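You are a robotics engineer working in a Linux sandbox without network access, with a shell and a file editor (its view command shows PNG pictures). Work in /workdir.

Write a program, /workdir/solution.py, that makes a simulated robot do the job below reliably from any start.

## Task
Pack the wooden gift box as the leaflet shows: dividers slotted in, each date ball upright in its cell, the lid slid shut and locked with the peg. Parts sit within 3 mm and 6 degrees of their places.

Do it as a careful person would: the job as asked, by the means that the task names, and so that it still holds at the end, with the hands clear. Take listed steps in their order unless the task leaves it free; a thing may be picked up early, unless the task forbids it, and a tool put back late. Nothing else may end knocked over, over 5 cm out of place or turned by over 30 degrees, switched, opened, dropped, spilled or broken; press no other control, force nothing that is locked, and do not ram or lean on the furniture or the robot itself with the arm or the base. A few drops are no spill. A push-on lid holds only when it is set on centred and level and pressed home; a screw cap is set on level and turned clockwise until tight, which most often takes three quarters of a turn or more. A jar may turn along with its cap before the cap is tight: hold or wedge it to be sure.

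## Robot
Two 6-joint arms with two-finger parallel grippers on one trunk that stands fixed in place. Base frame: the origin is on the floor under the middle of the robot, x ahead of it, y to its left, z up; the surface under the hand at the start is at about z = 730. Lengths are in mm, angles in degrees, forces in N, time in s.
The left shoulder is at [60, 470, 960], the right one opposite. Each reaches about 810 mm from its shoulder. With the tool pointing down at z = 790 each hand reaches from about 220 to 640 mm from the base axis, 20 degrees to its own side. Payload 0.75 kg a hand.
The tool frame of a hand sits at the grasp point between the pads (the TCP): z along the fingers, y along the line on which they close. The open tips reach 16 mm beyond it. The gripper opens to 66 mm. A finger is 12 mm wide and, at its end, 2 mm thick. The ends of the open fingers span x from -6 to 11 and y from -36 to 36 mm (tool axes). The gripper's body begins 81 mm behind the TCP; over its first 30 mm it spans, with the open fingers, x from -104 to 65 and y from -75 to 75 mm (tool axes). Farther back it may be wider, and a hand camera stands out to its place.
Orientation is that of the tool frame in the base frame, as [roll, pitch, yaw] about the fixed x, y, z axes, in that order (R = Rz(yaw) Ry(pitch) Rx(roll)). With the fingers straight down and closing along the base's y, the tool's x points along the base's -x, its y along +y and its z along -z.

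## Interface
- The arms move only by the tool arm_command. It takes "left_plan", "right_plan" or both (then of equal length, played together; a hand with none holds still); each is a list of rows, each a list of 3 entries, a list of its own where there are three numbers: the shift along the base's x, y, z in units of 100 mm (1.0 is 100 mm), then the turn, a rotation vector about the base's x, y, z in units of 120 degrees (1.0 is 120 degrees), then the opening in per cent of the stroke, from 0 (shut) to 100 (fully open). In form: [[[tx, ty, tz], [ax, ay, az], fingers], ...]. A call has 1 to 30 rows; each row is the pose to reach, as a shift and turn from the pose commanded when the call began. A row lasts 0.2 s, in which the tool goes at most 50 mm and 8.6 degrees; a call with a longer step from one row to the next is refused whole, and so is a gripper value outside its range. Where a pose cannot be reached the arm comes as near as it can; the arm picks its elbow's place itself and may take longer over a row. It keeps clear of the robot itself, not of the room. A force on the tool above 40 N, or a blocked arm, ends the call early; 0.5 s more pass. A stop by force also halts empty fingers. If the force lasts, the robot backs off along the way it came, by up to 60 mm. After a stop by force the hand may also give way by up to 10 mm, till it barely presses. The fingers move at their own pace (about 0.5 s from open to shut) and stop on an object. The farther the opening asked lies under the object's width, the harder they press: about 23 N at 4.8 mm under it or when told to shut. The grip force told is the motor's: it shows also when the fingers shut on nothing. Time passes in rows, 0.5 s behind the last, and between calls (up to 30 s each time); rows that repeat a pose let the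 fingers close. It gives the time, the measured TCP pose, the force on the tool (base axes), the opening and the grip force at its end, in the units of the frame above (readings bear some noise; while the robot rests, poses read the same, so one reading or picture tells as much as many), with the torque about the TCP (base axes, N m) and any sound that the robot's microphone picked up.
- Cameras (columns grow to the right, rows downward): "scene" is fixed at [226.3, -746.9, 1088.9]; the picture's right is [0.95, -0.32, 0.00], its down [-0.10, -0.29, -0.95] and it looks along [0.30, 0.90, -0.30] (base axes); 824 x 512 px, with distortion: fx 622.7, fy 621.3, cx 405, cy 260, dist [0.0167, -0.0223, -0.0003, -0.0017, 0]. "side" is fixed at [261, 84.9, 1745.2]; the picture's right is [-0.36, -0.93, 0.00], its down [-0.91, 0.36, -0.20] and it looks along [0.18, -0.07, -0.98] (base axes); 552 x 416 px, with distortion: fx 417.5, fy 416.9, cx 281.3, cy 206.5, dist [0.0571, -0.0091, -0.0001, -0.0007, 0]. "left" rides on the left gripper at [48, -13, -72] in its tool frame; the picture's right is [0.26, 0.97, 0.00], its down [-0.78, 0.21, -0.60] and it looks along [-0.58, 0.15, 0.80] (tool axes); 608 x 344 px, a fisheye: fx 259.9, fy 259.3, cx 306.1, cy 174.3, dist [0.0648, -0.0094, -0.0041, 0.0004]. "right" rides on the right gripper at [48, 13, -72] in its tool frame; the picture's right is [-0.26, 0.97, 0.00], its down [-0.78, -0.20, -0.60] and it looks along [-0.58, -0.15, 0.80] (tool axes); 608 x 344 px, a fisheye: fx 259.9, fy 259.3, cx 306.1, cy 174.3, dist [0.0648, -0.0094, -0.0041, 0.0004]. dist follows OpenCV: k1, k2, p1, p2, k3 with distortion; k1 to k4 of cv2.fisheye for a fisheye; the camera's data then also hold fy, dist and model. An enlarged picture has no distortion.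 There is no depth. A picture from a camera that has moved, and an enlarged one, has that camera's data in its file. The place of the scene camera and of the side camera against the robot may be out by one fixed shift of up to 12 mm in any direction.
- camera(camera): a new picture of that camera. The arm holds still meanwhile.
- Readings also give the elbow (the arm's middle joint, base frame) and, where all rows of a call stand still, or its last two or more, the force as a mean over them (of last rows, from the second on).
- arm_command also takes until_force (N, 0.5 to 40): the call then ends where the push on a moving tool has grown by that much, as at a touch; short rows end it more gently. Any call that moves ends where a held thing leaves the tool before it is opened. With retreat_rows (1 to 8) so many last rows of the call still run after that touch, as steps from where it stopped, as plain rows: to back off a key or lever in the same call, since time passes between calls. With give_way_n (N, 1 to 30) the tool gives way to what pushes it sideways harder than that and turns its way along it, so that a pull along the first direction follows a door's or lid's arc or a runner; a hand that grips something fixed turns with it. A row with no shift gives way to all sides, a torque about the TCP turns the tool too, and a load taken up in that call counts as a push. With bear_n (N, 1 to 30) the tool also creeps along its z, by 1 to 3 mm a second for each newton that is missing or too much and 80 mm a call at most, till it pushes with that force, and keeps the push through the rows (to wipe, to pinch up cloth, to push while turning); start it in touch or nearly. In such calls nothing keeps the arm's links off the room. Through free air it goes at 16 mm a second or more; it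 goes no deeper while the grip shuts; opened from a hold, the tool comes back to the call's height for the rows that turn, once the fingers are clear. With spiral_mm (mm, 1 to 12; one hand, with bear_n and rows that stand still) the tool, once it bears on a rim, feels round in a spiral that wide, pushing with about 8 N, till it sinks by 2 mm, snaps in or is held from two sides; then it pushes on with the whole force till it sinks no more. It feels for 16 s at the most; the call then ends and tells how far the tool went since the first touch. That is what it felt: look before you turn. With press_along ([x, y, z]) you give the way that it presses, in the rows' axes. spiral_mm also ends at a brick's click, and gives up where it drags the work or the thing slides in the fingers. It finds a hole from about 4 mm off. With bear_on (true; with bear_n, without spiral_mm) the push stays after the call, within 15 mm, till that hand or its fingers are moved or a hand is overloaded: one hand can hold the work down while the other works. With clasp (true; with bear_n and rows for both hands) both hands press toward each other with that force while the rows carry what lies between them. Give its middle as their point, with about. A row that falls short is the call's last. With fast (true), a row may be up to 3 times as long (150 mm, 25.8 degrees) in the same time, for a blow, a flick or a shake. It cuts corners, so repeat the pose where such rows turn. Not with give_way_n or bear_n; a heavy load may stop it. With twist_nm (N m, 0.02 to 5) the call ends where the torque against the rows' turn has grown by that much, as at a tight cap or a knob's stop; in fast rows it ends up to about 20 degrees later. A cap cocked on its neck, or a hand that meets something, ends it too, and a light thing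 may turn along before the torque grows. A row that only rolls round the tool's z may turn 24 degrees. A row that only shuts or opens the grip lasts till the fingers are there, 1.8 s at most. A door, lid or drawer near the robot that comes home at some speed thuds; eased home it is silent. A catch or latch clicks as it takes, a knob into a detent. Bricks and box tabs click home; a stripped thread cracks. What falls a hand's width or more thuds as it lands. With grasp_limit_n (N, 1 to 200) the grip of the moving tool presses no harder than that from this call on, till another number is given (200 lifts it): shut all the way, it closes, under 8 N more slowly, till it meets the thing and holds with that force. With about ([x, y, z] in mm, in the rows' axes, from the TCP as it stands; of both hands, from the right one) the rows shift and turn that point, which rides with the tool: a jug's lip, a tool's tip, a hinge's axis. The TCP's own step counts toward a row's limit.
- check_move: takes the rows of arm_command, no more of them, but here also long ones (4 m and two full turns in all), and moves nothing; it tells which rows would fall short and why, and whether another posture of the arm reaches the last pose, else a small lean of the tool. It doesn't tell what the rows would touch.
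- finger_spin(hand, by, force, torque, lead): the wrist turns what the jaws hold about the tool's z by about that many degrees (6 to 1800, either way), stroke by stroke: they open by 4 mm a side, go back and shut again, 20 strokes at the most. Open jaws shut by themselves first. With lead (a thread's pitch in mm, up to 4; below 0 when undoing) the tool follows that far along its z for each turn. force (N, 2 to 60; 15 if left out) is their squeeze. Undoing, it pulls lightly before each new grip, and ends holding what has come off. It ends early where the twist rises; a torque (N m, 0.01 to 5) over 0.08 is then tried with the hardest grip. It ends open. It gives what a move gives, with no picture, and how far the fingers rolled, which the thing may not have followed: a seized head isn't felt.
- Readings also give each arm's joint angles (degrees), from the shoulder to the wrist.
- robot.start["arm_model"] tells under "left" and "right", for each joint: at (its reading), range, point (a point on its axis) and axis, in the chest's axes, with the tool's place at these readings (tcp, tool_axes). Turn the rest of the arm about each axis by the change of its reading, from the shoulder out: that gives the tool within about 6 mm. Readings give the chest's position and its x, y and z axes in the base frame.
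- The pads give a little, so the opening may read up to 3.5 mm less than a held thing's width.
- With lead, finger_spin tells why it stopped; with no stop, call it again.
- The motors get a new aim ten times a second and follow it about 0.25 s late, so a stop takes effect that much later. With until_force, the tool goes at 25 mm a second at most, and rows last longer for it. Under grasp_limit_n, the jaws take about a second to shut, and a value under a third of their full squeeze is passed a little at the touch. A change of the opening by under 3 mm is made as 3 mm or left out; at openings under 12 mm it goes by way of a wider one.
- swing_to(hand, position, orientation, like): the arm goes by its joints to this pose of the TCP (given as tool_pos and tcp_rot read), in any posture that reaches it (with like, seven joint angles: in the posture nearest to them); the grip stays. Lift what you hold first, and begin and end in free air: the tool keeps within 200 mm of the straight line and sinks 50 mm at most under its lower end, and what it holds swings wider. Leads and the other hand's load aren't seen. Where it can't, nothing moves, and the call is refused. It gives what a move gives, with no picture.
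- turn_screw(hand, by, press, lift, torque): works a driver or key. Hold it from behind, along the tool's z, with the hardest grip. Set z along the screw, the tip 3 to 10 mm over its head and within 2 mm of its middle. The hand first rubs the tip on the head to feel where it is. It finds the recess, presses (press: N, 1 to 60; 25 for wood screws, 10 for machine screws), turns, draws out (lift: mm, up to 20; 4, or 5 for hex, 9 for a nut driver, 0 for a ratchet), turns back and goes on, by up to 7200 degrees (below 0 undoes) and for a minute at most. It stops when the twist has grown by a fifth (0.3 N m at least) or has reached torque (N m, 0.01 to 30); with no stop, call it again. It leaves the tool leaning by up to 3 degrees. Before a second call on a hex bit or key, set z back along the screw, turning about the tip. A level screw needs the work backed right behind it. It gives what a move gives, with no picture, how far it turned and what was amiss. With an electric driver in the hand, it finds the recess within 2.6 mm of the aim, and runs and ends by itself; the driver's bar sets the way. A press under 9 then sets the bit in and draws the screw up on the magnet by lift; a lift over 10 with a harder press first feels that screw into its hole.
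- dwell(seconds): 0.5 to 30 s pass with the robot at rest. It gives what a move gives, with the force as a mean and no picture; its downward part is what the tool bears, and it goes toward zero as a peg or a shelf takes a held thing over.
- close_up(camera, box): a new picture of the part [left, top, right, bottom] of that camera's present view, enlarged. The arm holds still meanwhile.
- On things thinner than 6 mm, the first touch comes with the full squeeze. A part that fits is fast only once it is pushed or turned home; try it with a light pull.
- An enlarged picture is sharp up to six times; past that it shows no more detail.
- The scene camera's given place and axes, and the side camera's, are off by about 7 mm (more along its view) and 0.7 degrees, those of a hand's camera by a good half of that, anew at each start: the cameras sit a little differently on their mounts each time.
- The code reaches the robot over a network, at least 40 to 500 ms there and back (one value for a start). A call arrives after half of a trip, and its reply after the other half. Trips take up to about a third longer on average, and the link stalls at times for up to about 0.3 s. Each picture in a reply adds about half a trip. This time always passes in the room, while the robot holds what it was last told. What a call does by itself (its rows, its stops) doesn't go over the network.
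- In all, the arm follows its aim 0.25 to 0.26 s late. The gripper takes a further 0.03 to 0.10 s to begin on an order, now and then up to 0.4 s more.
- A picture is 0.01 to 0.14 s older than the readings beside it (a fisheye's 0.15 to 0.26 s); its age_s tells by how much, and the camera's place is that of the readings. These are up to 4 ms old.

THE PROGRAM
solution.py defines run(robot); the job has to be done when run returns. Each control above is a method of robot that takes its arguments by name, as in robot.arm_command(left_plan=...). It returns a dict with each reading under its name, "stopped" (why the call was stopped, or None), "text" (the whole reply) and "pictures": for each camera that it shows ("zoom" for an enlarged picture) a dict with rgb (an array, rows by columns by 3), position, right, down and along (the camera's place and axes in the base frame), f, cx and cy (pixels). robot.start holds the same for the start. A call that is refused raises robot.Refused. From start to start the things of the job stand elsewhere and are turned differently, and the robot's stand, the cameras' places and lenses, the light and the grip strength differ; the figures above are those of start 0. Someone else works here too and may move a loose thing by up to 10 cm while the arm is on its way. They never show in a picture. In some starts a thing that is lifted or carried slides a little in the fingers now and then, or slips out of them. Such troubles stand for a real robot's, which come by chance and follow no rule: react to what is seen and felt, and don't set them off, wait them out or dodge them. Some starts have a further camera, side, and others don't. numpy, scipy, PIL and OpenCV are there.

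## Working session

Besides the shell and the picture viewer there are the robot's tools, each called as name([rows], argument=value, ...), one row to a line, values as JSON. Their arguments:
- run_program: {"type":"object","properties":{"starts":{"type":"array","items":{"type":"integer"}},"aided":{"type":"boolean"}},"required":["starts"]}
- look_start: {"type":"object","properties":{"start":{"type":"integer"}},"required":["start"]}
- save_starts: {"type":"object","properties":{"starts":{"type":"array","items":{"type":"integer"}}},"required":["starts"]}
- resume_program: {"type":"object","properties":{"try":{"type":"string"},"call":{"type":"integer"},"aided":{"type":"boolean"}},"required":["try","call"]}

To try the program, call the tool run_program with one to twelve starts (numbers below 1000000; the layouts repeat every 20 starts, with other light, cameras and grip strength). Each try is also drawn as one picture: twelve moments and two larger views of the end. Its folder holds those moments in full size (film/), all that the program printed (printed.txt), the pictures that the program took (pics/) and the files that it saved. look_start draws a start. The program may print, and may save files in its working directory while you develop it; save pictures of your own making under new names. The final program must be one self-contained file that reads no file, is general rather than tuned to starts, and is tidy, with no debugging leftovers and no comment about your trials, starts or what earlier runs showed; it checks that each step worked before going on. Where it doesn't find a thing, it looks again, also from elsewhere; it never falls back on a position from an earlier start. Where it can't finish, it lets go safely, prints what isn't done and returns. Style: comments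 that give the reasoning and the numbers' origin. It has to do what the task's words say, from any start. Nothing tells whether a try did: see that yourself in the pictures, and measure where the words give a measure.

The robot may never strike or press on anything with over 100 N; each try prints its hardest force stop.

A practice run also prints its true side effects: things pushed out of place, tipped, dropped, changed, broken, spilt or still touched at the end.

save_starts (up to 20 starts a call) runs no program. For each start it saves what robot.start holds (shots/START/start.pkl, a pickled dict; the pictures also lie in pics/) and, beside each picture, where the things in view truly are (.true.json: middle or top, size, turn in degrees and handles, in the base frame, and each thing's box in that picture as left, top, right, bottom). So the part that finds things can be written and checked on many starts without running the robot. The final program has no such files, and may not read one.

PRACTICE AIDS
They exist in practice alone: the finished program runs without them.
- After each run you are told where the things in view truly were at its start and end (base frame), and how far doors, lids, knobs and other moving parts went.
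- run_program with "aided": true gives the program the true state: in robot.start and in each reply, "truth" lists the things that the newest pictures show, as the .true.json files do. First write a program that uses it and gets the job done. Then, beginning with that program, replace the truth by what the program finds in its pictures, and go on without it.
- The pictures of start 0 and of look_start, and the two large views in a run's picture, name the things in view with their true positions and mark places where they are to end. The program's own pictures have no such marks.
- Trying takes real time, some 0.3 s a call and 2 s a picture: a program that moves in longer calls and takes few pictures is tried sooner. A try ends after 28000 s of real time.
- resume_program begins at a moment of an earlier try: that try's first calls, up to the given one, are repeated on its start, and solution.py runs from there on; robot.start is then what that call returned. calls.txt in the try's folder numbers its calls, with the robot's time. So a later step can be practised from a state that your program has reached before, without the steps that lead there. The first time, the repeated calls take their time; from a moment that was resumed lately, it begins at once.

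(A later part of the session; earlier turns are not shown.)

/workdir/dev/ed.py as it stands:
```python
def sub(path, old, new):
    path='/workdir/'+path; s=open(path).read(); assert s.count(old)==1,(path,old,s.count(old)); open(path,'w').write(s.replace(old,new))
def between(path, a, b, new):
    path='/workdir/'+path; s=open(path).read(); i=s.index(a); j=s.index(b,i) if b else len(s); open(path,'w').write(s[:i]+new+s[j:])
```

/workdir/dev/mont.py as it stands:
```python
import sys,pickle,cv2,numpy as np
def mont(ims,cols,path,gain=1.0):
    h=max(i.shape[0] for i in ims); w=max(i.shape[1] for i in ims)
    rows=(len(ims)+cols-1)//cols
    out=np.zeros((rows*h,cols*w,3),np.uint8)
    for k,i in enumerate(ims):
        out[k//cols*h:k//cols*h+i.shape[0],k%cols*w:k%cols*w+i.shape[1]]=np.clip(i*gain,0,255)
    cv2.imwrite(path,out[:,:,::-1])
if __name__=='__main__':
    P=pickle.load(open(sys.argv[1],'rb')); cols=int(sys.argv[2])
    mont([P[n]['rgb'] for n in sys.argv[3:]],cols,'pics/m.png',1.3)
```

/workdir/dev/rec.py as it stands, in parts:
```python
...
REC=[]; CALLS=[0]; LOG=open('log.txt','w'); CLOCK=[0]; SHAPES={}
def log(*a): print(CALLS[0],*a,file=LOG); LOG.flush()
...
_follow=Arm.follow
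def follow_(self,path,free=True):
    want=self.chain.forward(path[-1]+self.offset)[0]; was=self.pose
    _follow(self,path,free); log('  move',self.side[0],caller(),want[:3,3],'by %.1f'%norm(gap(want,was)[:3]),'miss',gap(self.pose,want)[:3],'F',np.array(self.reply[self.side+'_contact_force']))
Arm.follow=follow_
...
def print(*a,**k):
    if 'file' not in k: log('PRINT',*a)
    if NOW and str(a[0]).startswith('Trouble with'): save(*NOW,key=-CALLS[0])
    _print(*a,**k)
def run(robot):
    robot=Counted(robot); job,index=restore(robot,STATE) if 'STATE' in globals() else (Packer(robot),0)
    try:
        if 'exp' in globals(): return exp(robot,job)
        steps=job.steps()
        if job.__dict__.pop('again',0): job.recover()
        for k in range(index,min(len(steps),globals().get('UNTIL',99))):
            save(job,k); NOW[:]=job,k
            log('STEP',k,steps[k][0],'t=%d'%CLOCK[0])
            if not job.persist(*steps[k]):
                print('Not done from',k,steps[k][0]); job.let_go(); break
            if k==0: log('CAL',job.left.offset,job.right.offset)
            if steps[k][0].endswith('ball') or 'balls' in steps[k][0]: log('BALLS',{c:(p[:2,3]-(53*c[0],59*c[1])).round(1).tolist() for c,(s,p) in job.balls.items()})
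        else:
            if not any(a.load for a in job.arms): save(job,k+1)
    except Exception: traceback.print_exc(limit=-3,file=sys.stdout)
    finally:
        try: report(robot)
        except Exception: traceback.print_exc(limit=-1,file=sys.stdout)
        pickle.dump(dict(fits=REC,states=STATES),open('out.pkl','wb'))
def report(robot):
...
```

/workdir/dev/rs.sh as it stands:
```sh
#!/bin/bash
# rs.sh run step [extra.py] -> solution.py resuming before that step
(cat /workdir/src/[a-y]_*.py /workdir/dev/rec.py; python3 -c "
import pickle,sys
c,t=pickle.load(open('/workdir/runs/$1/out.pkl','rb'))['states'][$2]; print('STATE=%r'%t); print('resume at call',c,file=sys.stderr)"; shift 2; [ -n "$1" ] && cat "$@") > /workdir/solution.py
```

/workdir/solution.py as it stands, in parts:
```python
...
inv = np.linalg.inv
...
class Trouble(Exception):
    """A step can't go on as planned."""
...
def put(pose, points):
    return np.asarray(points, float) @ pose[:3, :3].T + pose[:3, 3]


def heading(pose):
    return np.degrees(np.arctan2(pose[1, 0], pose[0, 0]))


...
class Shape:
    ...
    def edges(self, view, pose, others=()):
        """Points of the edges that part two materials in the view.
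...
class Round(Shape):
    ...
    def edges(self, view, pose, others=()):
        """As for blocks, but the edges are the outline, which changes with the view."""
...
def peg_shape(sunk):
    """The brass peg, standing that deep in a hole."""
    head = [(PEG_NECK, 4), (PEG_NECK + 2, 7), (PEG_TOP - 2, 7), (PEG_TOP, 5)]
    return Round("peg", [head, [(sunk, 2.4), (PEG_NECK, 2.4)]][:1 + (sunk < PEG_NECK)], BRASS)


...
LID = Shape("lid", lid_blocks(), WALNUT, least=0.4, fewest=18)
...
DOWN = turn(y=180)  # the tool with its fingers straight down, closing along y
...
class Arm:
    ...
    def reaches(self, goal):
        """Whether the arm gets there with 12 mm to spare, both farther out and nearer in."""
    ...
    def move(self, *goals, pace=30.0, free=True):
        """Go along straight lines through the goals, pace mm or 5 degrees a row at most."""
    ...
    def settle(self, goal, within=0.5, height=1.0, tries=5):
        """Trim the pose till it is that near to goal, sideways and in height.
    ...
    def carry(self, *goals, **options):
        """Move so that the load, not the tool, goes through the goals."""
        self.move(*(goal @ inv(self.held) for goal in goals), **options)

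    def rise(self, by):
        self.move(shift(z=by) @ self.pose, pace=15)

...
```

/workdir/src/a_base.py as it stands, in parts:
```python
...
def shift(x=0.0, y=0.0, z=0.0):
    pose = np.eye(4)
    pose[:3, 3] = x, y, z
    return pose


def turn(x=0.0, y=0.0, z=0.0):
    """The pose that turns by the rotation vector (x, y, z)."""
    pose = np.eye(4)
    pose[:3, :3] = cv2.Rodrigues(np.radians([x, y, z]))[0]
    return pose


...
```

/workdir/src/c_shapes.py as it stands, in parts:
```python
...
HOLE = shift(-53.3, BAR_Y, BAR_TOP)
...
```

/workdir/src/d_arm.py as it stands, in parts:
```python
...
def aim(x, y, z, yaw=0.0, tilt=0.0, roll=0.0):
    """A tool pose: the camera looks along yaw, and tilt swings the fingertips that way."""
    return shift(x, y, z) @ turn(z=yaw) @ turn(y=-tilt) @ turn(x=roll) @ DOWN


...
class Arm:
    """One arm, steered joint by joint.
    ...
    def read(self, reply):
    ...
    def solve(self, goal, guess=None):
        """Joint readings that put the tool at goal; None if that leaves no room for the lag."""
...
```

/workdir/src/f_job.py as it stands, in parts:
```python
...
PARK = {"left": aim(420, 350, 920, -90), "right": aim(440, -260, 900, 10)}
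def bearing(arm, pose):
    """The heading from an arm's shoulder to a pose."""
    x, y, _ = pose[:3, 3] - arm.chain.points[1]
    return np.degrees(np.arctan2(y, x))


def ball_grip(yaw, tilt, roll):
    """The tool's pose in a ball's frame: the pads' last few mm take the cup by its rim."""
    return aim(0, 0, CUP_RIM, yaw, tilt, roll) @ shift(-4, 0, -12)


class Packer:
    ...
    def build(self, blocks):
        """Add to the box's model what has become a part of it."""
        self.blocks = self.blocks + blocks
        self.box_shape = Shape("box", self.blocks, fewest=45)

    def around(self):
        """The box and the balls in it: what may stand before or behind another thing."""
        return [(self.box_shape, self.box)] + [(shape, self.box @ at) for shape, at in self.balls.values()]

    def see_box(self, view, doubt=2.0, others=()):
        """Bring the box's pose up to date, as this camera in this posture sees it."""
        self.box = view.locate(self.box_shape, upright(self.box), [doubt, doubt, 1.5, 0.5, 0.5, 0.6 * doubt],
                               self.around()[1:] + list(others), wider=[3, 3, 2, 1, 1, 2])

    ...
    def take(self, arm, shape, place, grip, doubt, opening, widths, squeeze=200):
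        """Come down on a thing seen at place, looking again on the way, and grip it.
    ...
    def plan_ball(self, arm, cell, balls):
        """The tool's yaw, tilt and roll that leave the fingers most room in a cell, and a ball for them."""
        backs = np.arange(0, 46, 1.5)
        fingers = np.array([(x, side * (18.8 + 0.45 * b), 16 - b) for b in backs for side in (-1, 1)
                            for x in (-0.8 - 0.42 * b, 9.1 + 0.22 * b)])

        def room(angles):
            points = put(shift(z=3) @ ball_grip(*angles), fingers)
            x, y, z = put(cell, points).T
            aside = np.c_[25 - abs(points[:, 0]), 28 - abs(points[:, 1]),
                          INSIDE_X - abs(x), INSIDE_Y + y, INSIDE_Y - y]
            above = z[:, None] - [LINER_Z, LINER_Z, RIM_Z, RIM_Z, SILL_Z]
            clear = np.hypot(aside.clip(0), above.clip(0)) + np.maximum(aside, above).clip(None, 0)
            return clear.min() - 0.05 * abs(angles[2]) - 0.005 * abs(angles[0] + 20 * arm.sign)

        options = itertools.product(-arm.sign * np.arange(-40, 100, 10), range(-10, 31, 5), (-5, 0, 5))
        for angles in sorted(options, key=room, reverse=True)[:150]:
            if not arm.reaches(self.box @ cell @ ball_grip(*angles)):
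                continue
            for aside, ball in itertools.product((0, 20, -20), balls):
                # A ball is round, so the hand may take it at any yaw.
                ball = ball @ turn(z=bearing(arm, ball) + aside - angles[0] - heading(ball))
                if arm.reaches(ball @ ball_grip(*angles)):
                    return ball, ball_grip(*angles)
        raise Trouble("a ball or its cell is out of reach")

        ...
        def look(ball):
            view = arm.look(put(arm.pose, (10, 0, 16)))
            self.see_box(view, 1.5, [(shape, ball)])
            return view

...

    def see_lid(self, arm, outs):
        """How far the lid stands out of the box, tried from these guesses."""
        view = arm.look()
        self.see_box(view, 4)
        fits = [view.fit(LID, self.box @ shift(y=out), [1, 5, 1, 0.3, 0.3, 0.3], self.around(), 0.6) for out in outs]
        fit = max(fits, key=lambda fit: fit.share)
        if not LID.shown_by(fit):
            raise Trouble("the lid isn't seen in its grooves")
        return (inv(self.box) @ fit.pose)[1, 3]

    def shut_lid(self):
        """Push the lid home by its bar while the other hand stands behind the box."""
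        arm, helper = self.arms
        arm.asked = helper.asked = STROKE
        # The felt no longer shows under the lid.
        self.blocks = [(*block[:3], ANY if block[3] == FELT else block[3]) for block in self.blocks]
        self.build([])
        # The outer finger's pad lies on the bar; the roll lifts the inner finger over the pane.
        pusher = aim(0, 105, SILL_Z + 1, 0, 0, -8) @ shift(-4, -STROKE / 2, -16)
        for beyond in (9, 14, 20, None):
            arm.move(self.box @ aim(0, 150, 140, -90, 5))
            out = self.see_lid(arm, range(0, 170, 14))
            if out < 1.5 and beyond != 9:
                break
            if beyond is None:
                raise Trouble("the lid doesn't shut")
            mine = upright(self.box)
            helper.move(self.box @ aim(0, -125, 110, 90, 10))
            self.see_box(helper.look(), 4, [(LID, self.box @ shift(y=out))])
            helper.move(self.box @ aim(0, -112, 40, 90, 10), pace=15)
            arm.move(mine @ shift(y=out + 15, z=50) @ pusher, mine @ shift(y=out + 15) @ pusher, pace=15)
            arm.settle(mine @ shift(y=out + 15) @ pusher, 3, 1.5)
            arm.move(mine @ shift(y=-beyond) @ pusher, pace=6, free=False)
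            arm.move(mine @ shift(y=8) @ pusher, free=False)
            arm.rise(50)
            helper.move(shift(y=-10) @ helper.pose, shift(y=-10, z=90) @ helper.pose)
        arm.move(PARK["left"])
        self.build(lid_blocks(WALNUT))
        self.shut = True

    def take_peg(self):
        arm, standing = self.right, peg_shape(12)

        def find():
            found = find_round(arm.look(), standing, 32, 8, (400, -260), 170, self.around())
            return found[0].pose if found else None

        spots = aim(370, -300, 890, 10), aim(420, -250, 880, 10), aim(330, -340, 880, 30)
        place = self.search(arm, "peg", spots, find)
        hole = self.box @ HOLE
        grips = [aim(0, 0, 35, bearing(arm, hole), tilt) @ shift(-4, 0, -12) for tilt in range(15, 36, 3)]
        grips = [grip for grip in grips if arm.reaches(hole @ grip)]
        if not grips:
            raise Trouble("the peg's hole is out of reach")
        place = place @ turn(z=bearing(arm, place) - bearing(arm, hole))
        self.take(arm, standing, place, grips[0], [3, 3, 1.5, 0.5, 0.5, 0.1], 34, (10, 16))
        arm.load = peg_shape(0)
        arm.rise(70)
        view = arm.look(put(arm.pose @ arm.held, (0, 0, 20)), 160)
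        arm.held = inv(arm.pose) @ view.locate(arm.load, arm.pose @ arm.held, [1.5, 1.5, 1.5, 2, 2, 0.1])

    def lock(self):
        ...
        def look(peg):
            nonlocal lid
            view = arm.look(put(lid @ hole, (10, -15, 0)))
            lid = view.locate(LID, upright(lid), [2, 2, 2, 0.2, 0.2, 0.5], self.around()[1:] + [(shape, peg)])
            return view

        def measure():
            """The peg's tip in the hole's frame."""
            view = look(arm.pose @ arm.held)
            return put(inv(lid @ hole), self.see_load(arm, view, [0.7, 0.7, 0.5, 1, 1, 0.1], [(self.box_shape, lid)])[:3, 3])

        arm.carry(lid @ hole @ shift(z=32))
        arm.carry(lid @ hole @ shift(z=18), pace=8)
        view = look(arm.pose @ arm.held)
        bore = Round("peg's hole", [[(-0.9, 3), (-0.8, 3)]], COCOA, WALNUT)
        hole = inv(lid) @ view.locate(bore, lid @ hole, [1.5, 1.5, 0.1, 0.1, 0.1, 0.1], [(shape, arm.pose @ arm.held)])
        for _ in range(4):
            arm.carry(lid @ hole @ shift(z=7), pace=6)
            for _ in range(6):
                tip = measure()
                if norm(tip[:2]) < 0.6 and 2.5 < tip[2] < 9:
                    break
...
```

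```bash
cd /workdir && cut -c1-170 runs/021_start5/log.txt | grep -v TRUTHS | sed -n '/STEP 18/,/Trouble with the peg/p'; grep RESULT runs/021_start5/log.txt; grep -c steer runs/021_start5/log.txt
```

```text
501 STEP 18 shutting the lid t=845
502   move l move<shut_lid [376.2 176.  867.4] by 30.5 miss [ 4.4  8.2 -2.5] F [-2.   5.8 -3.2]
503 #20 see_lid<shut_lid box 0.89 1398 [ 2.7  1.8  2.1 -0.3 -0.3 -0.2] @ [380.5  27.6 729.8]
503 #21 see_lid<shut_lid lid 0.28 81 [ 1.8  2.5  0.5 -0.1  0.   0.1] @ [382.2  30.  730.2]
503 #22 see_lid<shut_lid lid 0.25 90 [ 1.7  1.1  0.5 -0.1  0.   0.2] @ [382.1  42.7 730.2]
503 #23 see_lid<shut_lid lid 0.22 88 [ 1.6  0.8  0.5 -0.1  0.   0.2] @ [381.9  56.4 730.1]
503 #24 see_lid<shut_lid lid 0.21 76 [-0.6  0.  -0.3  0.2 -0.  -0.4] @ [379.5  69.6 729.3]
503 #25 see_lid<shut_lid lid 0.22 80 [ 1.   1.5  1.3 -0.1 -0.   0.2] @ [380.9  85.  730.8]
503 #26 see_lid<shut_lid lid 0.74 283 [ 0.8  3.4  1.5 -0.3 -0.1  0.3] @ [380.6 100.9 730.9]
503 #27 see_lid<shut_lid lid 0.74 281 [  0.8 -10.6   1.4  -0.2  -0.1   0.3] @ [380.6 101.  730.9]
503 #28 see_lid<shut_lid lid 0.20 96 [ 0.6 -0.7  1.2 -0.3 -0.   0.3] @ [380.2 124.9 730.5]
503 #29 see_lid<shut_lid lid 0.20 71 [ 0.4 -0.3  0.7 -0.1 -0.   0.2] @ [379.8 139.2 729.9]
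503 #30 see_lid<shut_lid lid 0.35 131 [ 0.   0.9  0.2  0.2  0.2 -0.1] @ [379.3 154.4 729.3]
503 #31 see_lid<shut_lid lid 0.17 55 [ 0.1  4.7  0.2  0.1 -0.  -0.2] @ [379.2 172.3 729.3]
503 #32 see_lid<shut_lid lid 0.20 46 [ 0.2 -1.3  0.2  0.1 -0.  -0.2] @ [379.2 180.2 729.3]
503 #33 see_lid<shut_lid lid 0.18 39 [ 0.3 -0.9  0.2  0.  -0.  -0.1] @ [379.1 194.7 729.2]
504   move r move<shut_lid [381.1 -96.9 840.3] by 119.8 miss [-1.2 -0.6 -0.8] F [4.6 2.7 0.3]
505 #34 shut_lid<<module> box 0.88 1221 [ 0.5 -0.7  0.4  0.3 -0.1  0.1] @ [381.   26.8 730.1]
506   move r move<shut_lid [382.1 -85.3 769.6] by 71.0 miss [0.9 0.1 1.7] F [ 3.5  4.  -2.9]
507   move l move<shut_lid [382.9 190.5 797.2] by 68.0 miss [-1.4 -1.3 -1.2] F [ 2.1 -0.4 -1.1]
508   move l move<shut_lid [383.9  93.1 797.2] by 96.1 miss [ 2.5  5.6 -3.3] F [-2.1  5.6 -1. ]
509   move l move<shut_lid [383.7 110.1 797.2] by 12.1 miss [-2.6 -1.7 -3.6] F [ 5.9 -6.7 -3.5]
510   move l move<rise [381.  108.4 843.6] by 50.0 miss [-2.1 -2.  -2.5] F [ 8.  -8.2 -2. ]
511   move r move<shut_lid [383.  -95.2 861.3] by 90.6 miss [ 0.5 -1.1 -0.7] F [-1.8 -3.1 -2.1]
512   move l move<shut_lid [379.1 176.2 870.8] by 75.8 miss [-1.1  0.2  0.9] F [-6.   5.6 -2.2]
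513 #35 see_lid<shut_lid box 0.83 1372 [-0.4 -2.6 -0.7 -0.4 -0.2 -0.1] @ [380.6  24.2 729.4]
513 #36 see_lid<shut_lid lid 0.50 173 [ 0.2  0.2  3.2 -0.1 -0.1  0. ] @ [380.8  24.5 732.6]
513 #37 see_lid<shut_lid lid 0.42 146 [ 0.1  0.   3.1 -0.2 -0.1  0. ] @ [380.6  38.3 732.5]
513 #38 see_lid<shut_lid lid 0.29 124 [ 0.2  0.   3.  -0.2 -0.  -0. ] @ [380.5  52.3 732.3]
513 #39 see_lid<shut_lid lid 0.27 107 [ 0.2  0.   2.9 -0.2 -0.  -0. ] @ [380.4  66.3 732.1]
513 #40 see_lid<shut_lid lid 0.22 85 [-1.1 -0.3  0.   0.1 -0.  -0.2] @ [379.   79.9 729.1]
513 #41 see_lid<shut_lid lid 0.20 76 [ 0.4 -1.6 -2.6  0.3  0.1 -0.1] @ [380.4  92.6 726.4]
513 #42 see_lid<shut_lid lid 0.16 74 [-0.2 -6.3 -1.4  0.2  0.  -0.1] @ [379.8 101.9 727.5]
513 #43 see_lid<shut_lid lid 0.09 42 [ 1.2 -1.7  0.8 -0.1 -0.   0.1] @ [381.  120.6 729.6]
513 #44 see_lid<shut_lid lid 0.10 30 [ 1.2  0.   0.7 -0.   0.   0.1] @ [380.8 136.3 729.4]
513 #45 see_lid<shut_lid lid 0.27 89 [ 1.2  0.3  0.6 -0.1  0.   0.2] @ [380.7 150.5 729.3]
513 #46 see_lid<shut_lid lid 0.05 14 [ 0.9  3.6  0.4 -0.1 -0.   0.1] @ [380.3 167.8 728.9]
513 #47 see_lid<shut_lid lid 0.07 14 [ 0.   4.9 -0.1  0.  -0.  -0. ] @ [379.2 183.1 728.3]
513 #48 see_lid<shut_lid lid 0.09 17 [ 0.3 -5.2  0.3 -0.   0.1  0.1] @ [379.5 187.  728.7]
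514   move l move<shut_lid [420. 350. 920.] by 185.0 miss [-1.8 -1.9  3.4] F [-0.7  0.5 -0.7]
514 STEP 19 the peg t=890
515   move r move<search [ 370. -300.  890.] by 206.2 miss [1.2 0.2 5. ] F [3.1 1.5 1.9]
516 #49 find_round<find peg 0.93 70 [-1.5  0.8 -0.5 -0.  -0.  -0. ] @ [ 371.  -306.2  739.5]
516 #50 find_round<find peg 0.00 0 [ 0.  0.  0. -0. -0. -0.] @ [416. -91. 740.]
517   move r move<take [ 371.1 -306.1  832.2] by 63.2 miss [0.8 1.1 0.5] F [ 5.7  3.6 -3.6]
518 #51 take<take_peg peg 0.76 68 [-0.5  1.2 -1.2  0.2  0.2 -0. ] @ [ 371.4 -304.9  738.3]
519   move r move<take [ 371.5 -305.1  786. ] by 46.7 miss [-0.9 -1.4 -0.7] F [-3.7 -1.3 -4.3]
520   move r settle<take [ 371.5 -305.1  785.7] by 1.7 miss [0.2 0.3 0.2] F [ 0.5  0.8 -2.5]
521 #52 take<take_peg peg 0.80 82 [-0.6  0.1 -0.2 -0.  -0.1 -0. ] @ [ 371.  -304.5  738.1]
522 grip right 0 -> 12.5 33.0
523   move r move<rise [ 372.3 -304.5  856.4] by 70.0 miss [0.4 1.8 2.7] F [3.7 2.1 1.9]
524 #53 take_peg<lock peg 1.00 50 [ 0.9 -0.1  1.   1.4 -1.5  0. ] @ [ 372.5 -302.8  811.8]
525   move r move<carry [327.8 124.  868.6] by 429.1 miss [ -2.6  -2.9 -12.7] F [-1.4 -3.4 -0.9]
526   move r move<carry [327.8 124.  854.6] by 4.1 miss [ -0.3  -1.8 -12.9] F [ 0.3 -0.4 -5. ]
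527 #54 look<lock lid 0.75 192 [-0.2 -0.3  0.8 -0.1 -0.1  0.4] @ [380.4  23.9 730.3]
527 #55 lock<<module> peg's_hole 0.52 23 [ 0.9  0.2  0.  -0.  -0.  -0. ] @ [326.3 121.3 790.1]
527 #56 lock<<module> peg's_hole 0.53 23 [ 0.9  0.2 -0.  -0.  -0.  -0. ] @ [326.3 121.3 790. ]
528   move r move<carry [327.5 123.5 844.2] by 2.9 miss [-0.3 -0.3 -4.8] F [ 0.9  0.8 -2.9]
529 #57 look<measure lid 0.75 197 [-0.6 -0.2 -0.7  0.1 -0.1  0. ] @ [379.9  23.7 729.6]
529 #58 measure<lock peg 1.00 51 [ 0.4  0.4 -0.   0.9 -0.5 -0. ] @ [326.1 121.1 792.3]
530   move r move<lock [327.2 123.3 828.9] by 10.6 miss [0.6 0.8 1.9] F [ 4.3 11.9 -0.2]
531 #59 look<measure lid 0.65 150 [ 0.1  0.1  1.1  0.  -0.1 -0.1] @ [380.   23.9 730.7]
531 #60 measure<lock peg 0.81 26 [ 0.2 -0.  -0.1 -0.  -0.2  0. ] @ [326.5 121.6 783.6]
532   move r move<lock [327.9 122.1 830.8] by 2.0 miss [-0.1  0.7 -1.4] F [ 2.3  2.  -2.7]
533 grip right 24 -> 23.7 0.1
534   move r move<rise [327.9 122.8 859.7] by 30.0 miss [1.5 1.9 8. ] F [-10.3 -21.   -1.1]
535 #61 look<lock lid 0.73 238 [-0.4 -0.5 -0.  -0.1 -0.1  0. ] @ [379.6  23.4 730.6]
535 #62 lock<<module> peg 0.74 52 [-0.2  0.1 -1.2 -0.2 -0.4 -0. ] @ [325.8 121.3 763.4]
535 PRINT Trouble with the peg: the right arm doesn't reach [329. 125. 908.].
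610 RESULT box [377.0, 34.0] 2.0 coco+0+0 0.9,0.5,0 | coco+0+1 1.0,0.5,0 | coco+1+1 1.1,1.6,0 | coco+1-1 0.9,-0.4,0 | coco-1+0 -0.1,0.4,0 | coco-1-1 -0.2,-0.7,0 | lid 0.1,-1.0,0 | long -0.6,-0.4,0 | long -0.6,-0.6,0 | peg 0.6,-0.6,0 | pist+0-1 -1.1,0.5,0 | pist+1+0 0.9,-0.4,0 | pist-1+1 -2.0,1.5,0 | short -0.1,-0.0,0 | short -0.1,0.0,0
14
```

```bash
cd /workdir && cat > dev/a19.py <<'EOF'
from lib import *
exec(open('/workdir/src/d_arm.py').read())
for n in (5,0,11):
  class R: start=pickle.load(open('/workdir/shots/%d/start.pkl'%n,'rb'))
  A=Arm(R,'right'); A.angles=A.solve(PARK['right'])
  print(n,A.chain.points[1],A.chain.range.T if n==5 else '')
  hole=shift(378+10,28+10,730)@HOLE; b=bearing(A,hole)
  for tilt in (20,25,30,35,40):
    g=aim(0,0,35,b,tilt)@shift(-4,0,-12); peg=shift(370,-300,740)
    f=lambda T:(lambda a:None if a is None else a[[2,3,4]].round().astype(int))(A.solve(T))
    print(tilt,f(hole@shift(z=-26)@g),f(hole@g),f(hole@shift(z=45)@g),'| peg',[f(peg@turn(z=bearing(A,peg)+d-b)@g) for d in (0,20,40)])
EOF
python3 dev/a19.py
```

```text
5 [  60.1 -470.1  960. ] [[-175. -104.    2. -175. -105. -175.]
 [ 175.   70.  178.  175.  126.  175.]]
20 [30  0 65] [27  0 69] None | peg [array([135,   0,  10]), array([134,  34,  15]), array([131,  40,  24])]
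25 [44  0 51] [43  0 55] [38  0 61] | peg [array([139,   0,   2]), array([137,  65,  12]), array([133,  56,  23])]
30 [54  0 41] [53  0 44] [50  0 50] | peg [array([142,   0,  -7]), array([140, 101,  14]), array([136,  72,  25])]
35 [62  0 31] [61  0 34] [59  0 40] | peg [array([145,   0, -16]), array([143, 122,  19]), array([137,  85,  28])]
40 [68  0 22] [68  0 25] [66  0 30] | peg [array([148,   0, -25]), array([146, 133,  27]), array([139,  94,  33])]
0 [  60.1 -469.8  959.8] 
20 [30  0 64] [27  0 68] None | peg [array([135,   0,  10]), array([134,  34,  15]), array([131,  40,  24])]
25 [45  0 51] [43  0 55] [39  0 61] | peg [array([139,   0,   2]), array([137,  65,  12]), array([133,  56,  23])]
30 [54  0 41] [54  0 44] [50  0 50] | peg [array([142,   0,  -7]), array([140, 101,  14]), array([136,  72,  25])]
35 [62  0 31] [61  0 34] [59  0 40] | peg [array([146,   0, -16]), array([143, 122,  19]), array([137,  85,  28])]
40 [68  0 22] [68  0 25] [66  0 30] | peg [array([148,   0, -25]), array([146, 133,  27]), array([139,  94,  33])]
11 [  60.2 -470.   960. ] 
20 [30  0 64] [27  0 68] None | peg [array([135,   0,  10]), array([134,  34,  15]), array([131,  40,  24])]
25 [45  0 51] [43  0 55] [39  0 61] | peg [array([139,   0,   2]), array([137,  65,  12]), array([133,  57,  23])]
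30 [54  0 41] [53  0 44] [50  0 50] | peg [array([142,   0,  -7]), array([141, 101,  14]), array([136,  73,  25])]
35 [62  0 31] [61  0 34] [59  0 40] | peg [array([146,   0, -16]), array([143, 123,  20]), array([138,  85,  28])]
40 [68  0 22] [68  0 25] [66  0 30] | peg [array([148,   0, -25]), array([146, 133,  27]), array([139,  94,  33])]
```

```bash
cd /workdir/dev && python3 - <<'EOF'
from ed import *
p='src/f_job.py'
sub(p,'''def ball_grip(''','''def facing(arm, place, grip):
    """A round thing may be taken at any yaw: its pose, turned so that the arm reaches it, or None."""
    for aside in (0, 20, 40, -20):
        pose = shift(*place[:3, 3]) @ turn(z=bearing(arm, place) + aside - heading(grip @ DOWN))
        if arm.reaches(pose @ grip):
            return pose
    return None


def ball_grip(''')
between(p,'''            if not arm.reaches(self.box @ cell @ ball_grip(*angles)):''','''        raise Trouble("a ball or its cell''','''            grip = ball_grip(*angles)
            for ball in balls if arm.reaches(self.box @ cell @ grip) else ():
                place = facing(arm, ball, grip)
                if place is not None:
                    return place, grip
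''')
between(p,'''        hole = self.box @ HOLE
''','''        arm.load = peg_shape(0)''','''        # The hole is 650 mm from the shoulder; this tilt leaves the elbow bent by 45 degrees there.
        grip = aim(0, 0, 35, bearing(arm, self.box @ HOLE) - heading(self.box), 28) @ shift(-4, 0, -12)
        place = facing(arm, place, grip)
        if place is None:
            raise Trouble("the peg is out of reach")
        self.take(arm, standing, place, grip, [3, 3, 1.5, 0.5, 0.5, 0.1], 34, (10, 16))
''')
sub(p,'''        arm.carry(lid @ hole @ shift(z=32))
        arm.carry(lid @ hole @ shift(z=18), pace=8)
''','''        arm.carry(lid @ hole @ shift(z=40))
        arm.settle(lid @ hole @ shift(z=30) @ inv(arm.held), 2, 3)
        arm.carry(lid @ hole @ shift(z=18), pace=8)
''')
between(p,'    def see_lid(','    def shut_lid','''    def see_lid(self, guess):
        """How far the lid stands out of the box."""
        arm = self.right
        arm.move(self.box @ aim(0, -30, 140, 90, 20))
        view = arm.look(put(self.box, (0, 30, 46)), 320)
        self.see_box(view, 4, [(LID, self.box @ shift(y=guess))])
        for out in sorted(guess + 14 * np.arange(-12, 13), key=lambda out: abs(out - guess)):
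            if -7 < out < 180:
                fit = view.fit(LID, self.box @ shift(y=out), [1, 5, 1, 0.3, 0.3, 0.3], self.around(), 0.6)
                # The two side lines fit at any guess; they are up to 0.45 of all edges.
                if fit.share > 0.55:
                    return (inv(self.box) @ fit.pose)[1, 3]
        raise Trouble("the lid isn't seen in its grooves")

''')
between(p,'        for beyond in (9, 14, 20, None):','        arm.move(PARK["left"])\n        self.build(lid_b','''        out = self.see_lid(70)
        for beyond in (9, 14, 20):
            helper.move(self.box @ aim(0, -125, 110, 90, 10))
            helper.move(self.box @ aim(0, -112, 40, 90, 10), pace=15)
            behind = self.box @ shift(y=out + 15) @ pusher
            arm.move(shift(z=50) @ behind)
            arm.move(behind, pace=15)
            arm.settle(behind, 3, 1.5)
            arm.move(self.box @ shift(y=-beyond) @ pusher, pace=6, free=False)
            arm.move(self.box @ shift(y=8) @ pusher, free=False)
            arm.rise(60)
            arm.move(PARK["left"])
            helper.move(shift(y=-10) @ helper.pose, shift(y=-10, z=90) @ helper.pose)
            out = self.see_lid(0)
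            if out < 1.2:
                break
        else:
            raise Trouble("the lid doesn't shut")
''')
sub(p,'''        arm.move(PARK["left"])
        self.build(lid_b''','''        self.build(lid_b''')
r='dev/rec.py'
sub(r,"    _follow(self,path,free); log(","    b0,p0,a0=self.bias.copy(),self.play.copy(),self.angles\n    _follow(self,path,free); MOVES.append((self.side,a0,np.array(path[-3:]),b0,p0,self.angles,free,bool(self.load))); log(")
sub(r,"REC=[];","REC=[]; MOVES=[];")
sub(r,"fits=REC,","fits=REC,moves=MOVES,")
EOF
cd .. && dev/rs.sh 019_start0 17; python3 -c "import ast;ast.parse(open('solution.py').read())"
```

```text
resume at call 504
```

resume_program(try="019_start0", call=504, aided=true)

```text
start 0: the program ran to its end; ended at 1133 s after 126 calls; force stops 0; side effects: none; picture: runs/022_start0/film.png
truly, at the start (base frame, mm): wooden gift box middle [487.0, 42.0, 757.0], turned -94.0 degrees; long divider middle [408.0, 293.0, 752.0], turned -85.0 degrees; short divider middle [344.0, 287.0, 752.0], turned -85.0 degrees; long divider middle [440.0, 296.0, 752.0], turned -85.0 degrees; short divider middle [376.0, 290.0, 752.0], turned -85.0 degrees; coconut date ball middle [420.0, -154.0, 756.0], turned -88.0 degrees; coconut date ball middle [423.0, -224.0, 756.0], turned -88.0 degrees; coconut date ball middle [425.0, -294.0, 756.0], turned -88.0 degrees; pistachio date ball middle [495.0, -151.0, 756.0], turned -88.0 degrees; pistachio date ball middle [498.0, -221.0, 756.0], turned -88.0 degrees; pistachio date ball middle [500.0, -291.0, 756.0], turned -88.0 degrees; cocoa date ball middle [570.0, -148.0, 756.0], turned -88.0 degrees; cocoa date ball middle [573.0, -218.0, 756.0], turned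 -88.0 degrees; cocoa date ball middle [575.0, -288.0, 756.0], turned -88.0 degrees; sliding window lid middle [558.0, 308.0, 757.0], turned -85.0 degrees; brass peg middle [361.0, -311.0, 760.0], turned -88.0 degrees
truly, at the end (base frame, mm): wooden gift box middle [480.0, 32.0, 757.0], turned -95.0 degrees; long divider middle [453.0, 32.0, 748.0], turned -95.0 degrees; short divider middle [483.0, 59.0, 748.0], turned -5.0 degrees; long divider middle [506.0, 27.0, 748.0], turned -95.0 degrees; short divider middle [477.0, 0.0, 748.0], turned -6.0 degrees; coconut date ball middle [421.0, -24.0, 752.0], turned -135.0 degrees; coconut date ball middle [481.0, 29.0, 752.0], turned -132.0 degrees; coconut date ball middle [540.0, 85.0, 752.0], turned -69.0 degrees; pistachio date ball middle [535.0, 24.0, 752.0], turned -131.0 degrees; pistachio date ball middle [473.0, -29.0, 752.0], turned -33.0 degrees; pistachio date ball middle [431.0, 94.0, 752.0], turned -115.0 degrees; cocoa date ball middle [488.0, 90.0, 752.0], turned -76.0 degrees; cocoa date ball middle [427.0, 34.0, 752.0], turned -119.0 degrees; cocoa date ball middle [528.0, -38.0, 752.0], turned -140.0 degrees; sliding window lid middle [480.0, 35.0, 783.0], turned -95.0 degrees; brass peg middle [436.0, 131.0, 784.0], turned -77.0 degrees
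Trouble with entering the lid: the box isn't seen where it should be.
```

```bash
cd /workdir && cut -c1-150 runs/022_start0/log.txt | grep -v TRUTHS | sed -n '1,/Trouble with/p' | tail -32;  cut -c1-150 runs/022_start0/log.txt | sed -n '/STEP 19/,$p' | grep -v TRUTHS | grep -v RESULT; grep RESULT runs/022_start0/log.txt; grep -c steer runs/022_start0/log.txt
```

```text
514   move l move<rise [567.9 399.3 824.5] by 49.2 miss [-3.   0.6 -7.3] F [11.2 -1.  -4. ]
515 #3 take_lid<enter_lid lid 0.70 54 [ 0.9  0.   1.6  0.6 -0.2  0.2] @ [569.8 303.7 749.9]
516   move r move<enter_lid [378.5  25.4 859.8] by 296.4 miss [-0.8 -0.5  0.8] F [-6.3 -8.2 -1.5]
517   move l move<carry [376.1 347.9 810. ] by 196.0 miss [ 2.1 -0.1  1.8] F [ 6.9 -2.5 -4.4]
518 #4 measure<enter_lid box 0.89 1407 [ 0.9 -1.5  0.1  0.   0.4  0.2] @ [378.5  33.9 729.9]
518 #5 measure<enter_lid lid 0.79 442 [ 2.8 -0.8 -4.3 -0.7 -0.1 -0.6] @ [379.  247.9 742.6]
519   move l move<carry [372.9 326.3 812.2] by 22.2 miss [-0.3  0.1  1.7] F [-0.6  1.  -0.7]
520 #6 measure<steer box 0.89 1409 [-0.5  0.3 -0.   0.1  0.4  0.3] @ [377.9  34.1 729.9]
520 #7 measure<steer lid 0.78 382 [ 0.2  0.9 -0.2  0.   0.1 -0. ] @ [372.3 230.1 741.4]
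521   move l move<carry [372.6 325.5 804.3] by 9.6 miss [ 0.8 -0.3  0.8] F [-2.3  1.1 -2.7]
522 #8 measure<steer box 0.88 1390 [-0.2 -0.2 -0.1  0.1  0.4  0. ] @ [377.7  34.  729.7]
522 #9 measure<steer lid 0.73 359 [ 0.4  0.8  0.9 -0.5 -0.7  0. ] @ [373.9 229.4 733.4]
523   move l move<settle [373.1 324.2 804.1] by 1.5 miss [0.7 0.3 0.6] F [-5.5  3.8 -3.1]
524 #10 measure<steer box 0.89 1409 [-0.2 -0.2 -0.1  0.   0.4  0. ] @ [377.6  33.8 729.7]
524 #11 measure<steer lid 0.72 352 [ 0.7 -1.3  1.2 -0.5 -0.6 -0. ] @ [373.8 227.9 733.1]
525   move l settle<steer [373.  324.9 804.7] by 0.9 miss [ 0.8 -0.3  0.3] F [-1.5  1.2 -3.6]
526 #12 measure<steer box 0.89 1405 [0.1 0.1 0.1 0.  0.4 0. ] @ [377.6  33.9 729.8]
526 #13 measure<steer lid 0.74 358 [ 0.1  0.6  0.  -0.2 -0.4 -0.1] @ [373.6 228.8 733.5]
527   move l move<settle [373.2 324.  804.1] by 1.2 miss [-0.6 -0.9  0.7] F [-0.4 -0.1 -2.6]
528 #14 measure<steer box 0.89 1409 [0.  0.1 0.1 0.1 0.4 0. ] @ [377.7  34.  730. ]
528 #15 measure<steer lid 0.74 350 [ 1.  -1.  -0.1  0.  -0.6  0.3] @ [372.  227.1 732.4]
529   move l move<carry [374.  301.3 802.7] by 22.0 miss [ 0.8 -0.5 -0.3] F [ 3.1 -2.4 -1.7]
530 #16 measure<steer box 0.88 1393 [0.  0.1 0.1 0.1 0.4 0. ] @ [377.7  34.  730. ]
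530 #17 measure<steer lid 0.67 297 [-0.1  0.5 -0.8  0.  -0.3 -0.2] @ [372.8 204.7 730.9]
531   move l move<carry [375.4 261.3 799.1] by 39.6 miss [-0.1  3.2 -0.4] F [-3.4  2.9 -2.5]
532 #18 measure<steer box 0.86 1332 [ 0.1 -0.2  0.   0.   0.4 -0.1] @ [377.8  33.8 730.1]
532 #19 measure<steer lid 0.81 304 [ 0.7 -2.  -0.2 -1.5 -0.4  0.1] @ [374.5 165.4 729.2]
533   move l move<carry [377.2 201.5 798.3] by 63.0 miss [3.6 3.6 0.5] F [ 4.  -1.8  3.5]
534 #20 measure<steer box 0.36 546 [ 4.  -1.7 -0.  -0.1  0.5 -0.4] @ [381.8  32.3 730.1]
534 #21 measure<steer box 0.48 709 [ 4.  -6.5  0.1 -0.3  0.4 -0.4] @ [381.9  27.5 730.2]
535   move l move<enter_lid [376.1 346.3 798.7] by 141.3 miss [1.8 0.2 0.5] F [ 5.  -1.8 -1.8]
535 PRINT Trouble with entering the lid: the box isn't seen where it should be.
581 STEP 19 the peg t=1040
582   move r move<search [ 370. -300.  890.] by 294.9 miss [-0.1  0.2  3.9] F [-1.9 -1.5  0.4]
583 #42 find_round<find peg 1.00 70 [-1.   0.3 -0.5 -0.  -0.  -0. ] @ [ 361.  -311.2  739.5]
583 #43 find_round<find peg 0.00 0 [0. 0. 0. 0. 0. 0.] @ [420.5 -91.  740. ]
583 #44 find_round<find peg 0.00 0 [-0.  0.  0.  0.  0.  0.] @ [ 417.5 -110.5  740. ]
584   move r move<take [ 360.2 -313.1  832. ] by 64.1 miss [1.4 1.  1.5] F [ 2.2  0.7 -2.1]
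585 #45 take<take_peg peg 0.84 82 [-0.8 -0.2 -1.6 -0.  -0.1 -0. ] @ [ 360.2 -311.4  737.9]
586   move r move<take [ 359.3 -313.3  785.4] by 48.2 miss [ 0.2 -0.4 -0.1] F [ 1.6 -0.6 -2.1]
587 #46 take<take_peg peg 0.86 95 [ 0.6  0.9  0.4  0.   0.  -0. ] @ [ 360.8 -310.5  738.3]
588 grip right 0 -> 12.9 23.1
589   move r move<rise [ 360.5 -313.4  855.9] by 70.0 miss [0.2 0.5 1.5] F [ 2.3  0.2 -2.4]
590 #47 take_peg<lock peg 0.96 55 [ 0.6  0.6  1.3  2.7 -0.1  0. ] @ [ 361.7 -309.2  811.2]
591   move r move<carry [333.1 120.8 876.7] by 435.0 miss [-2.2 -1.1 -4.8] F [ -7.  -15.8  -1.9]
592   move r move<settle [333.1 120.8 866.7] by 5.7 miss [ 0.3 -0.2  0.5] F [-0.5 -0.9  1.7]
593   move r move<carry [333.1 120.8 854.7] by 12.5 miss [-0.6 -1.5 -3.7] F [ -4.9 -11.5  -1.1]
594 #48 look<lock lid 0.75 243 [ 0.2  1.4 -0.3 -0.1 -0.  -0.1] @ [384.2  23.7 730. ]
594 #49 lock<<module> peg's_hole 0.59 41 [ 0.6  0.6  0.   0.  -0.  -0. ] @ [335.  124.1 789.8]
594 #50 lock<<module> peg's_hole 0.56 39 [ 0.6  0.5  0.   0.  -0.  -0. ] @ [335.  124.1 789.9]
595   move r move<carry [334.1 122.9 843.3] by 8.7 miss [ 0.7 -0.5 -1.8] F [-2.7 -7.4 -1.3]
596 #51 look<measure lid 0.73 226 [ 0.2 -0.4  0.4  0.  -0.1  0. ] @ [384.4  23.2 730.3]
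596 #52 measure<lock peg 0.65 40 [ 0.4 -0.7 -0.4  0.5 -1.2  0. ] @ [336.1 122.9 794.6]
596 #53 measure<lock peg 0.69 44 [ 0.9 -0.2 -1.1  0.2 -1.6  0. ] @ [336.6 123.4 793.9]
597   move r settle<lock [333.7 123.2 841.6] by 1.3 miss [ 1.1 -0.4 -1.7] F [ -4.4 -12.   -0.5]
598 #54 look<measure lid 0.71 221 [ 0.4  0.2 -0.2  0.  -0.   0. ] @ [384.8  23.4 730.1]
598 #55 measure<lock peg 0.65 39 [ 0.6 -0.5 -0.3  0.8 -1.3  0. ] @ [336.6 123.6 793.1]
598 #56 measure<lock peg 0.69 43 [ 1.1  0.1 -1.1  0.7 -1.9  0. ] @ [337.1 124.1 792.3]
599   move r move<settle [333.7 123.  842.8] by 3.2 miss [-0.5  0.3 -3.3] F [ 3.5  7.8 -0.8]
600 #57 look<measure lid 0.74 235 [ 0.2  0.4  0.2 -0.  -0.1  0. ] @ [385.   23.8 730.3]
600 #58 measure<lock peg 0.62 37 [ 0.5 -0.5 -0.3  0.9 -1.3  0. ] @ [334.9 124.  792.8]
600 #59 measure<lock peg 0.66 41 [ 1.   0.1 -1.1  0.8 -1.7  0. ] @ [335.5 124.5 792. ]
601   move r move<settle [333.9 123.5 842.9] by 3.5 miss [ 0.2 -2.  -2.6] F [-0.9 -3.3 -1.3]
602 #60 look<measure lid 0.68 212 [-0.3 -0.8 -0.   0.1 -0.1 -0.1] @ [384.7  23.  730.2]
602 #61 measure<lock peg 0.62 38 [ 0.5 -0.5 -0.3  0.7 -1.2  0. ] @ [335.7 121.8 793.6]
602 #62 measure<lock peg 0.63 39 [ 0.9  0.  -1.   0.6 -1.7  0. ] @ [336.1 122.3 792.9]
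603   move r settle<lock [333.9 123.1 841. ] by 1.7 miss [ 0.3 -1.4 -0.3] F [-1.1 -2.7 -1.3]
604 #63 look<measure lid 0.70 219 [ 0.  -0.1  0.4  0.1 -0.1  0. ] @ [384.7  23.  730.6]
604 #64 measure<lock peg 0.66 41 [ 0.6 -0.5 -0.3  0.7 -0.8  0. ] @ [335.9 122.1 794. ]
604 #65 measure<lock peg 0.71 45 [ 1.   0.1 -1.1  0.7 -1.7  0. ] @ [336.4 122.6 793.2]
605   move r settle<lock [333.8 123.  841.2] by 1.4 miss [0.3 1.6 0.7] F [ 2.3  5.  -1.8]
606 #66 look<measure lid 0.70 222 [-0.1  0.5 -0.3 -0.1 -0.1  0. ] @ [384.7  23.5 730.3]
606 #67 measure<lock peg 0.63 39 [-0.1 -0.9 -0.4  0.2 -0.6  0. ] @ [335.4 125.2 795. ]
606 #68 measure<lock peg 0.62 40 [ 0.5 -0.4 -1.2 -0.2 -0.8  0. ] @ [336.  125.6 794.2]
607   move r settle<lock [334.  123.4 841.3] by 1.3 miss [ 0.2 -1.   0.4] F [0.6 0.  0.6]
608   move r move<lock [334.2 122.4 828.9] by 12.8 miss [-0.7  0.8 -0.4] F [ 1.3  4.  -0.2]
609 #69 look<measure lid 0.74 226 [-0.3  0.4 -0.1 -0.1 -0.1 -0.3] @ [384.3  23.9 730.2]
609 #70 measure<lock peg 0.60 24 [ 0.1 -0.5 -0.3  0.8  0.1  0. ] @ [334.8 123.5 781.7]
609 #71 measure<lock peg 0.59 23 [ 0.8 -0.5 -0.8  0.2 -1.7 -0. ] @ [335.5 123.5 781.2]
610   move r move<lock [333.5 121.2 828.4] by 2.0 miss [-0.8  0.8 -3. ] F [-1.3 -2.2 -3.4]
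611 grip right 24 -> 23.8 0.0
612   move r move<rise [333.5 121.7 855.6] by 30.0 miss [-1.1  0.7 -5.3] F [ 7.4 15.4 -1.3]
613 #72 look<lock lid 0.64 204 [-0.8 -0.6  0.1 -0.  -0.1 -0. ] @ [383.5  23.4 730.3]
613 #73 lock<<module> peg 0.64 45 [ 0.2 -0.2 -3.1  0.4  0.4  0. ] @ [335.8 124.4 761. ]
613 #74 lock<<module> peg 0.79 34 [ 0.4  0.1 -3.7 -0.1  0.9 -0. ] @ [336.1 124.7 760.3]
614   move r move<rise [332.4 122.5 890.3] by 40.0 miss [ 0.6 -0.6 -2.8] F [-0.5 -2.8 -3.2]
614 STEP 20 putting the box back t=1099
615   move r move<return_box [ 440. -260.  900.] by 396.8 miss [1.9 0.1 4.7] F [ 0.9  0.  -1.7]
616   move l move<search [400. 138. 910.] by 213.8 miss [-0.5 -1.  -2.8] F [ 8.3 -9.4  1.5]
617 #75 find<search box 0.84 1480 [-1.  -0.1 -1.3 -0.6 -0.2 -0.1] @ [382.8  22.3 729. ]
618   move l move<drag_box [296.9  23.6 841.3] by 166.5 miss [-1.8  0.2  0.4] F [-2.9  3.6 -0.5]
619 #76 drag_box<return_box box 0.72 810 [-0.3  2.1  0.7  0.2  0.2  0.1] @ [382.6  24.4 729.7]
619 #77 drag_box<return_box box 0.72 810 [-0.3  2.1  0.7  0.2  0.2  0.1] @ [382.6  24.4 729.7]
620   move l move<drag_box [296.2  24.4 796.7] by 44.9 miss [-0.3  1.3 -0.3] F [-2.5  5.  -0.8]
621 grip left 0 -> 9.0 23.4
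622   move l move<drag_box [404.5  45.7 796.6] by 110.2 miss [-11.6  -8.5  -0.2] F [ 0.3 -5.2  1.5]
623 grip left 26 -> 26.1 1.2
624   move l move<rise [402.   43.  856.2] by 60.0 miss [ 0.4  0.6 -5.3] F [ 2.4 -2.2 -3.8]
625   move l move<drag_box [495.1 169.8 890. ] by 161.4 miss [1.9 1.3 1.2] F [ 2.6 -1.3 -0.9]
626 #78 drag_box<return_box box 0.82 1485 [ -5.4 -11.8  -1.1  -0.8   0.   -1.1] @ [479.8  28.7 728.9]
627   move l move<return_box [420. 350. 920.] by 196.9 miss [ 0.9 -0.2  3.3] F [ 2.3 -0.3 -0.5]
630 RESULT box [480.0, 32.0] -5.0 coco+0+0 1.3,-0.4,0 | coco+0+1 2.9,2.0,0 | coco+1+1 2.2,1.5,0 | coco+1-1 0.9,-4.1,0 | coco-1+0 0.0,-0.1,0 | coco-1-1 -0.9,0.6,0 | lid -0.3,-0.0,0 | long -0.2,-0.2,0 | long -0.4,0.1,0 | peg 0.8,-0.7,0 | pist+0-1 -1.7,0.1,0 | pist+1+0 2.5,-0.7,0 | pist-1+1 -1.2,1.0,0 | short -0.2,-0.1,0 | short 0.6,0.2,0
27
```

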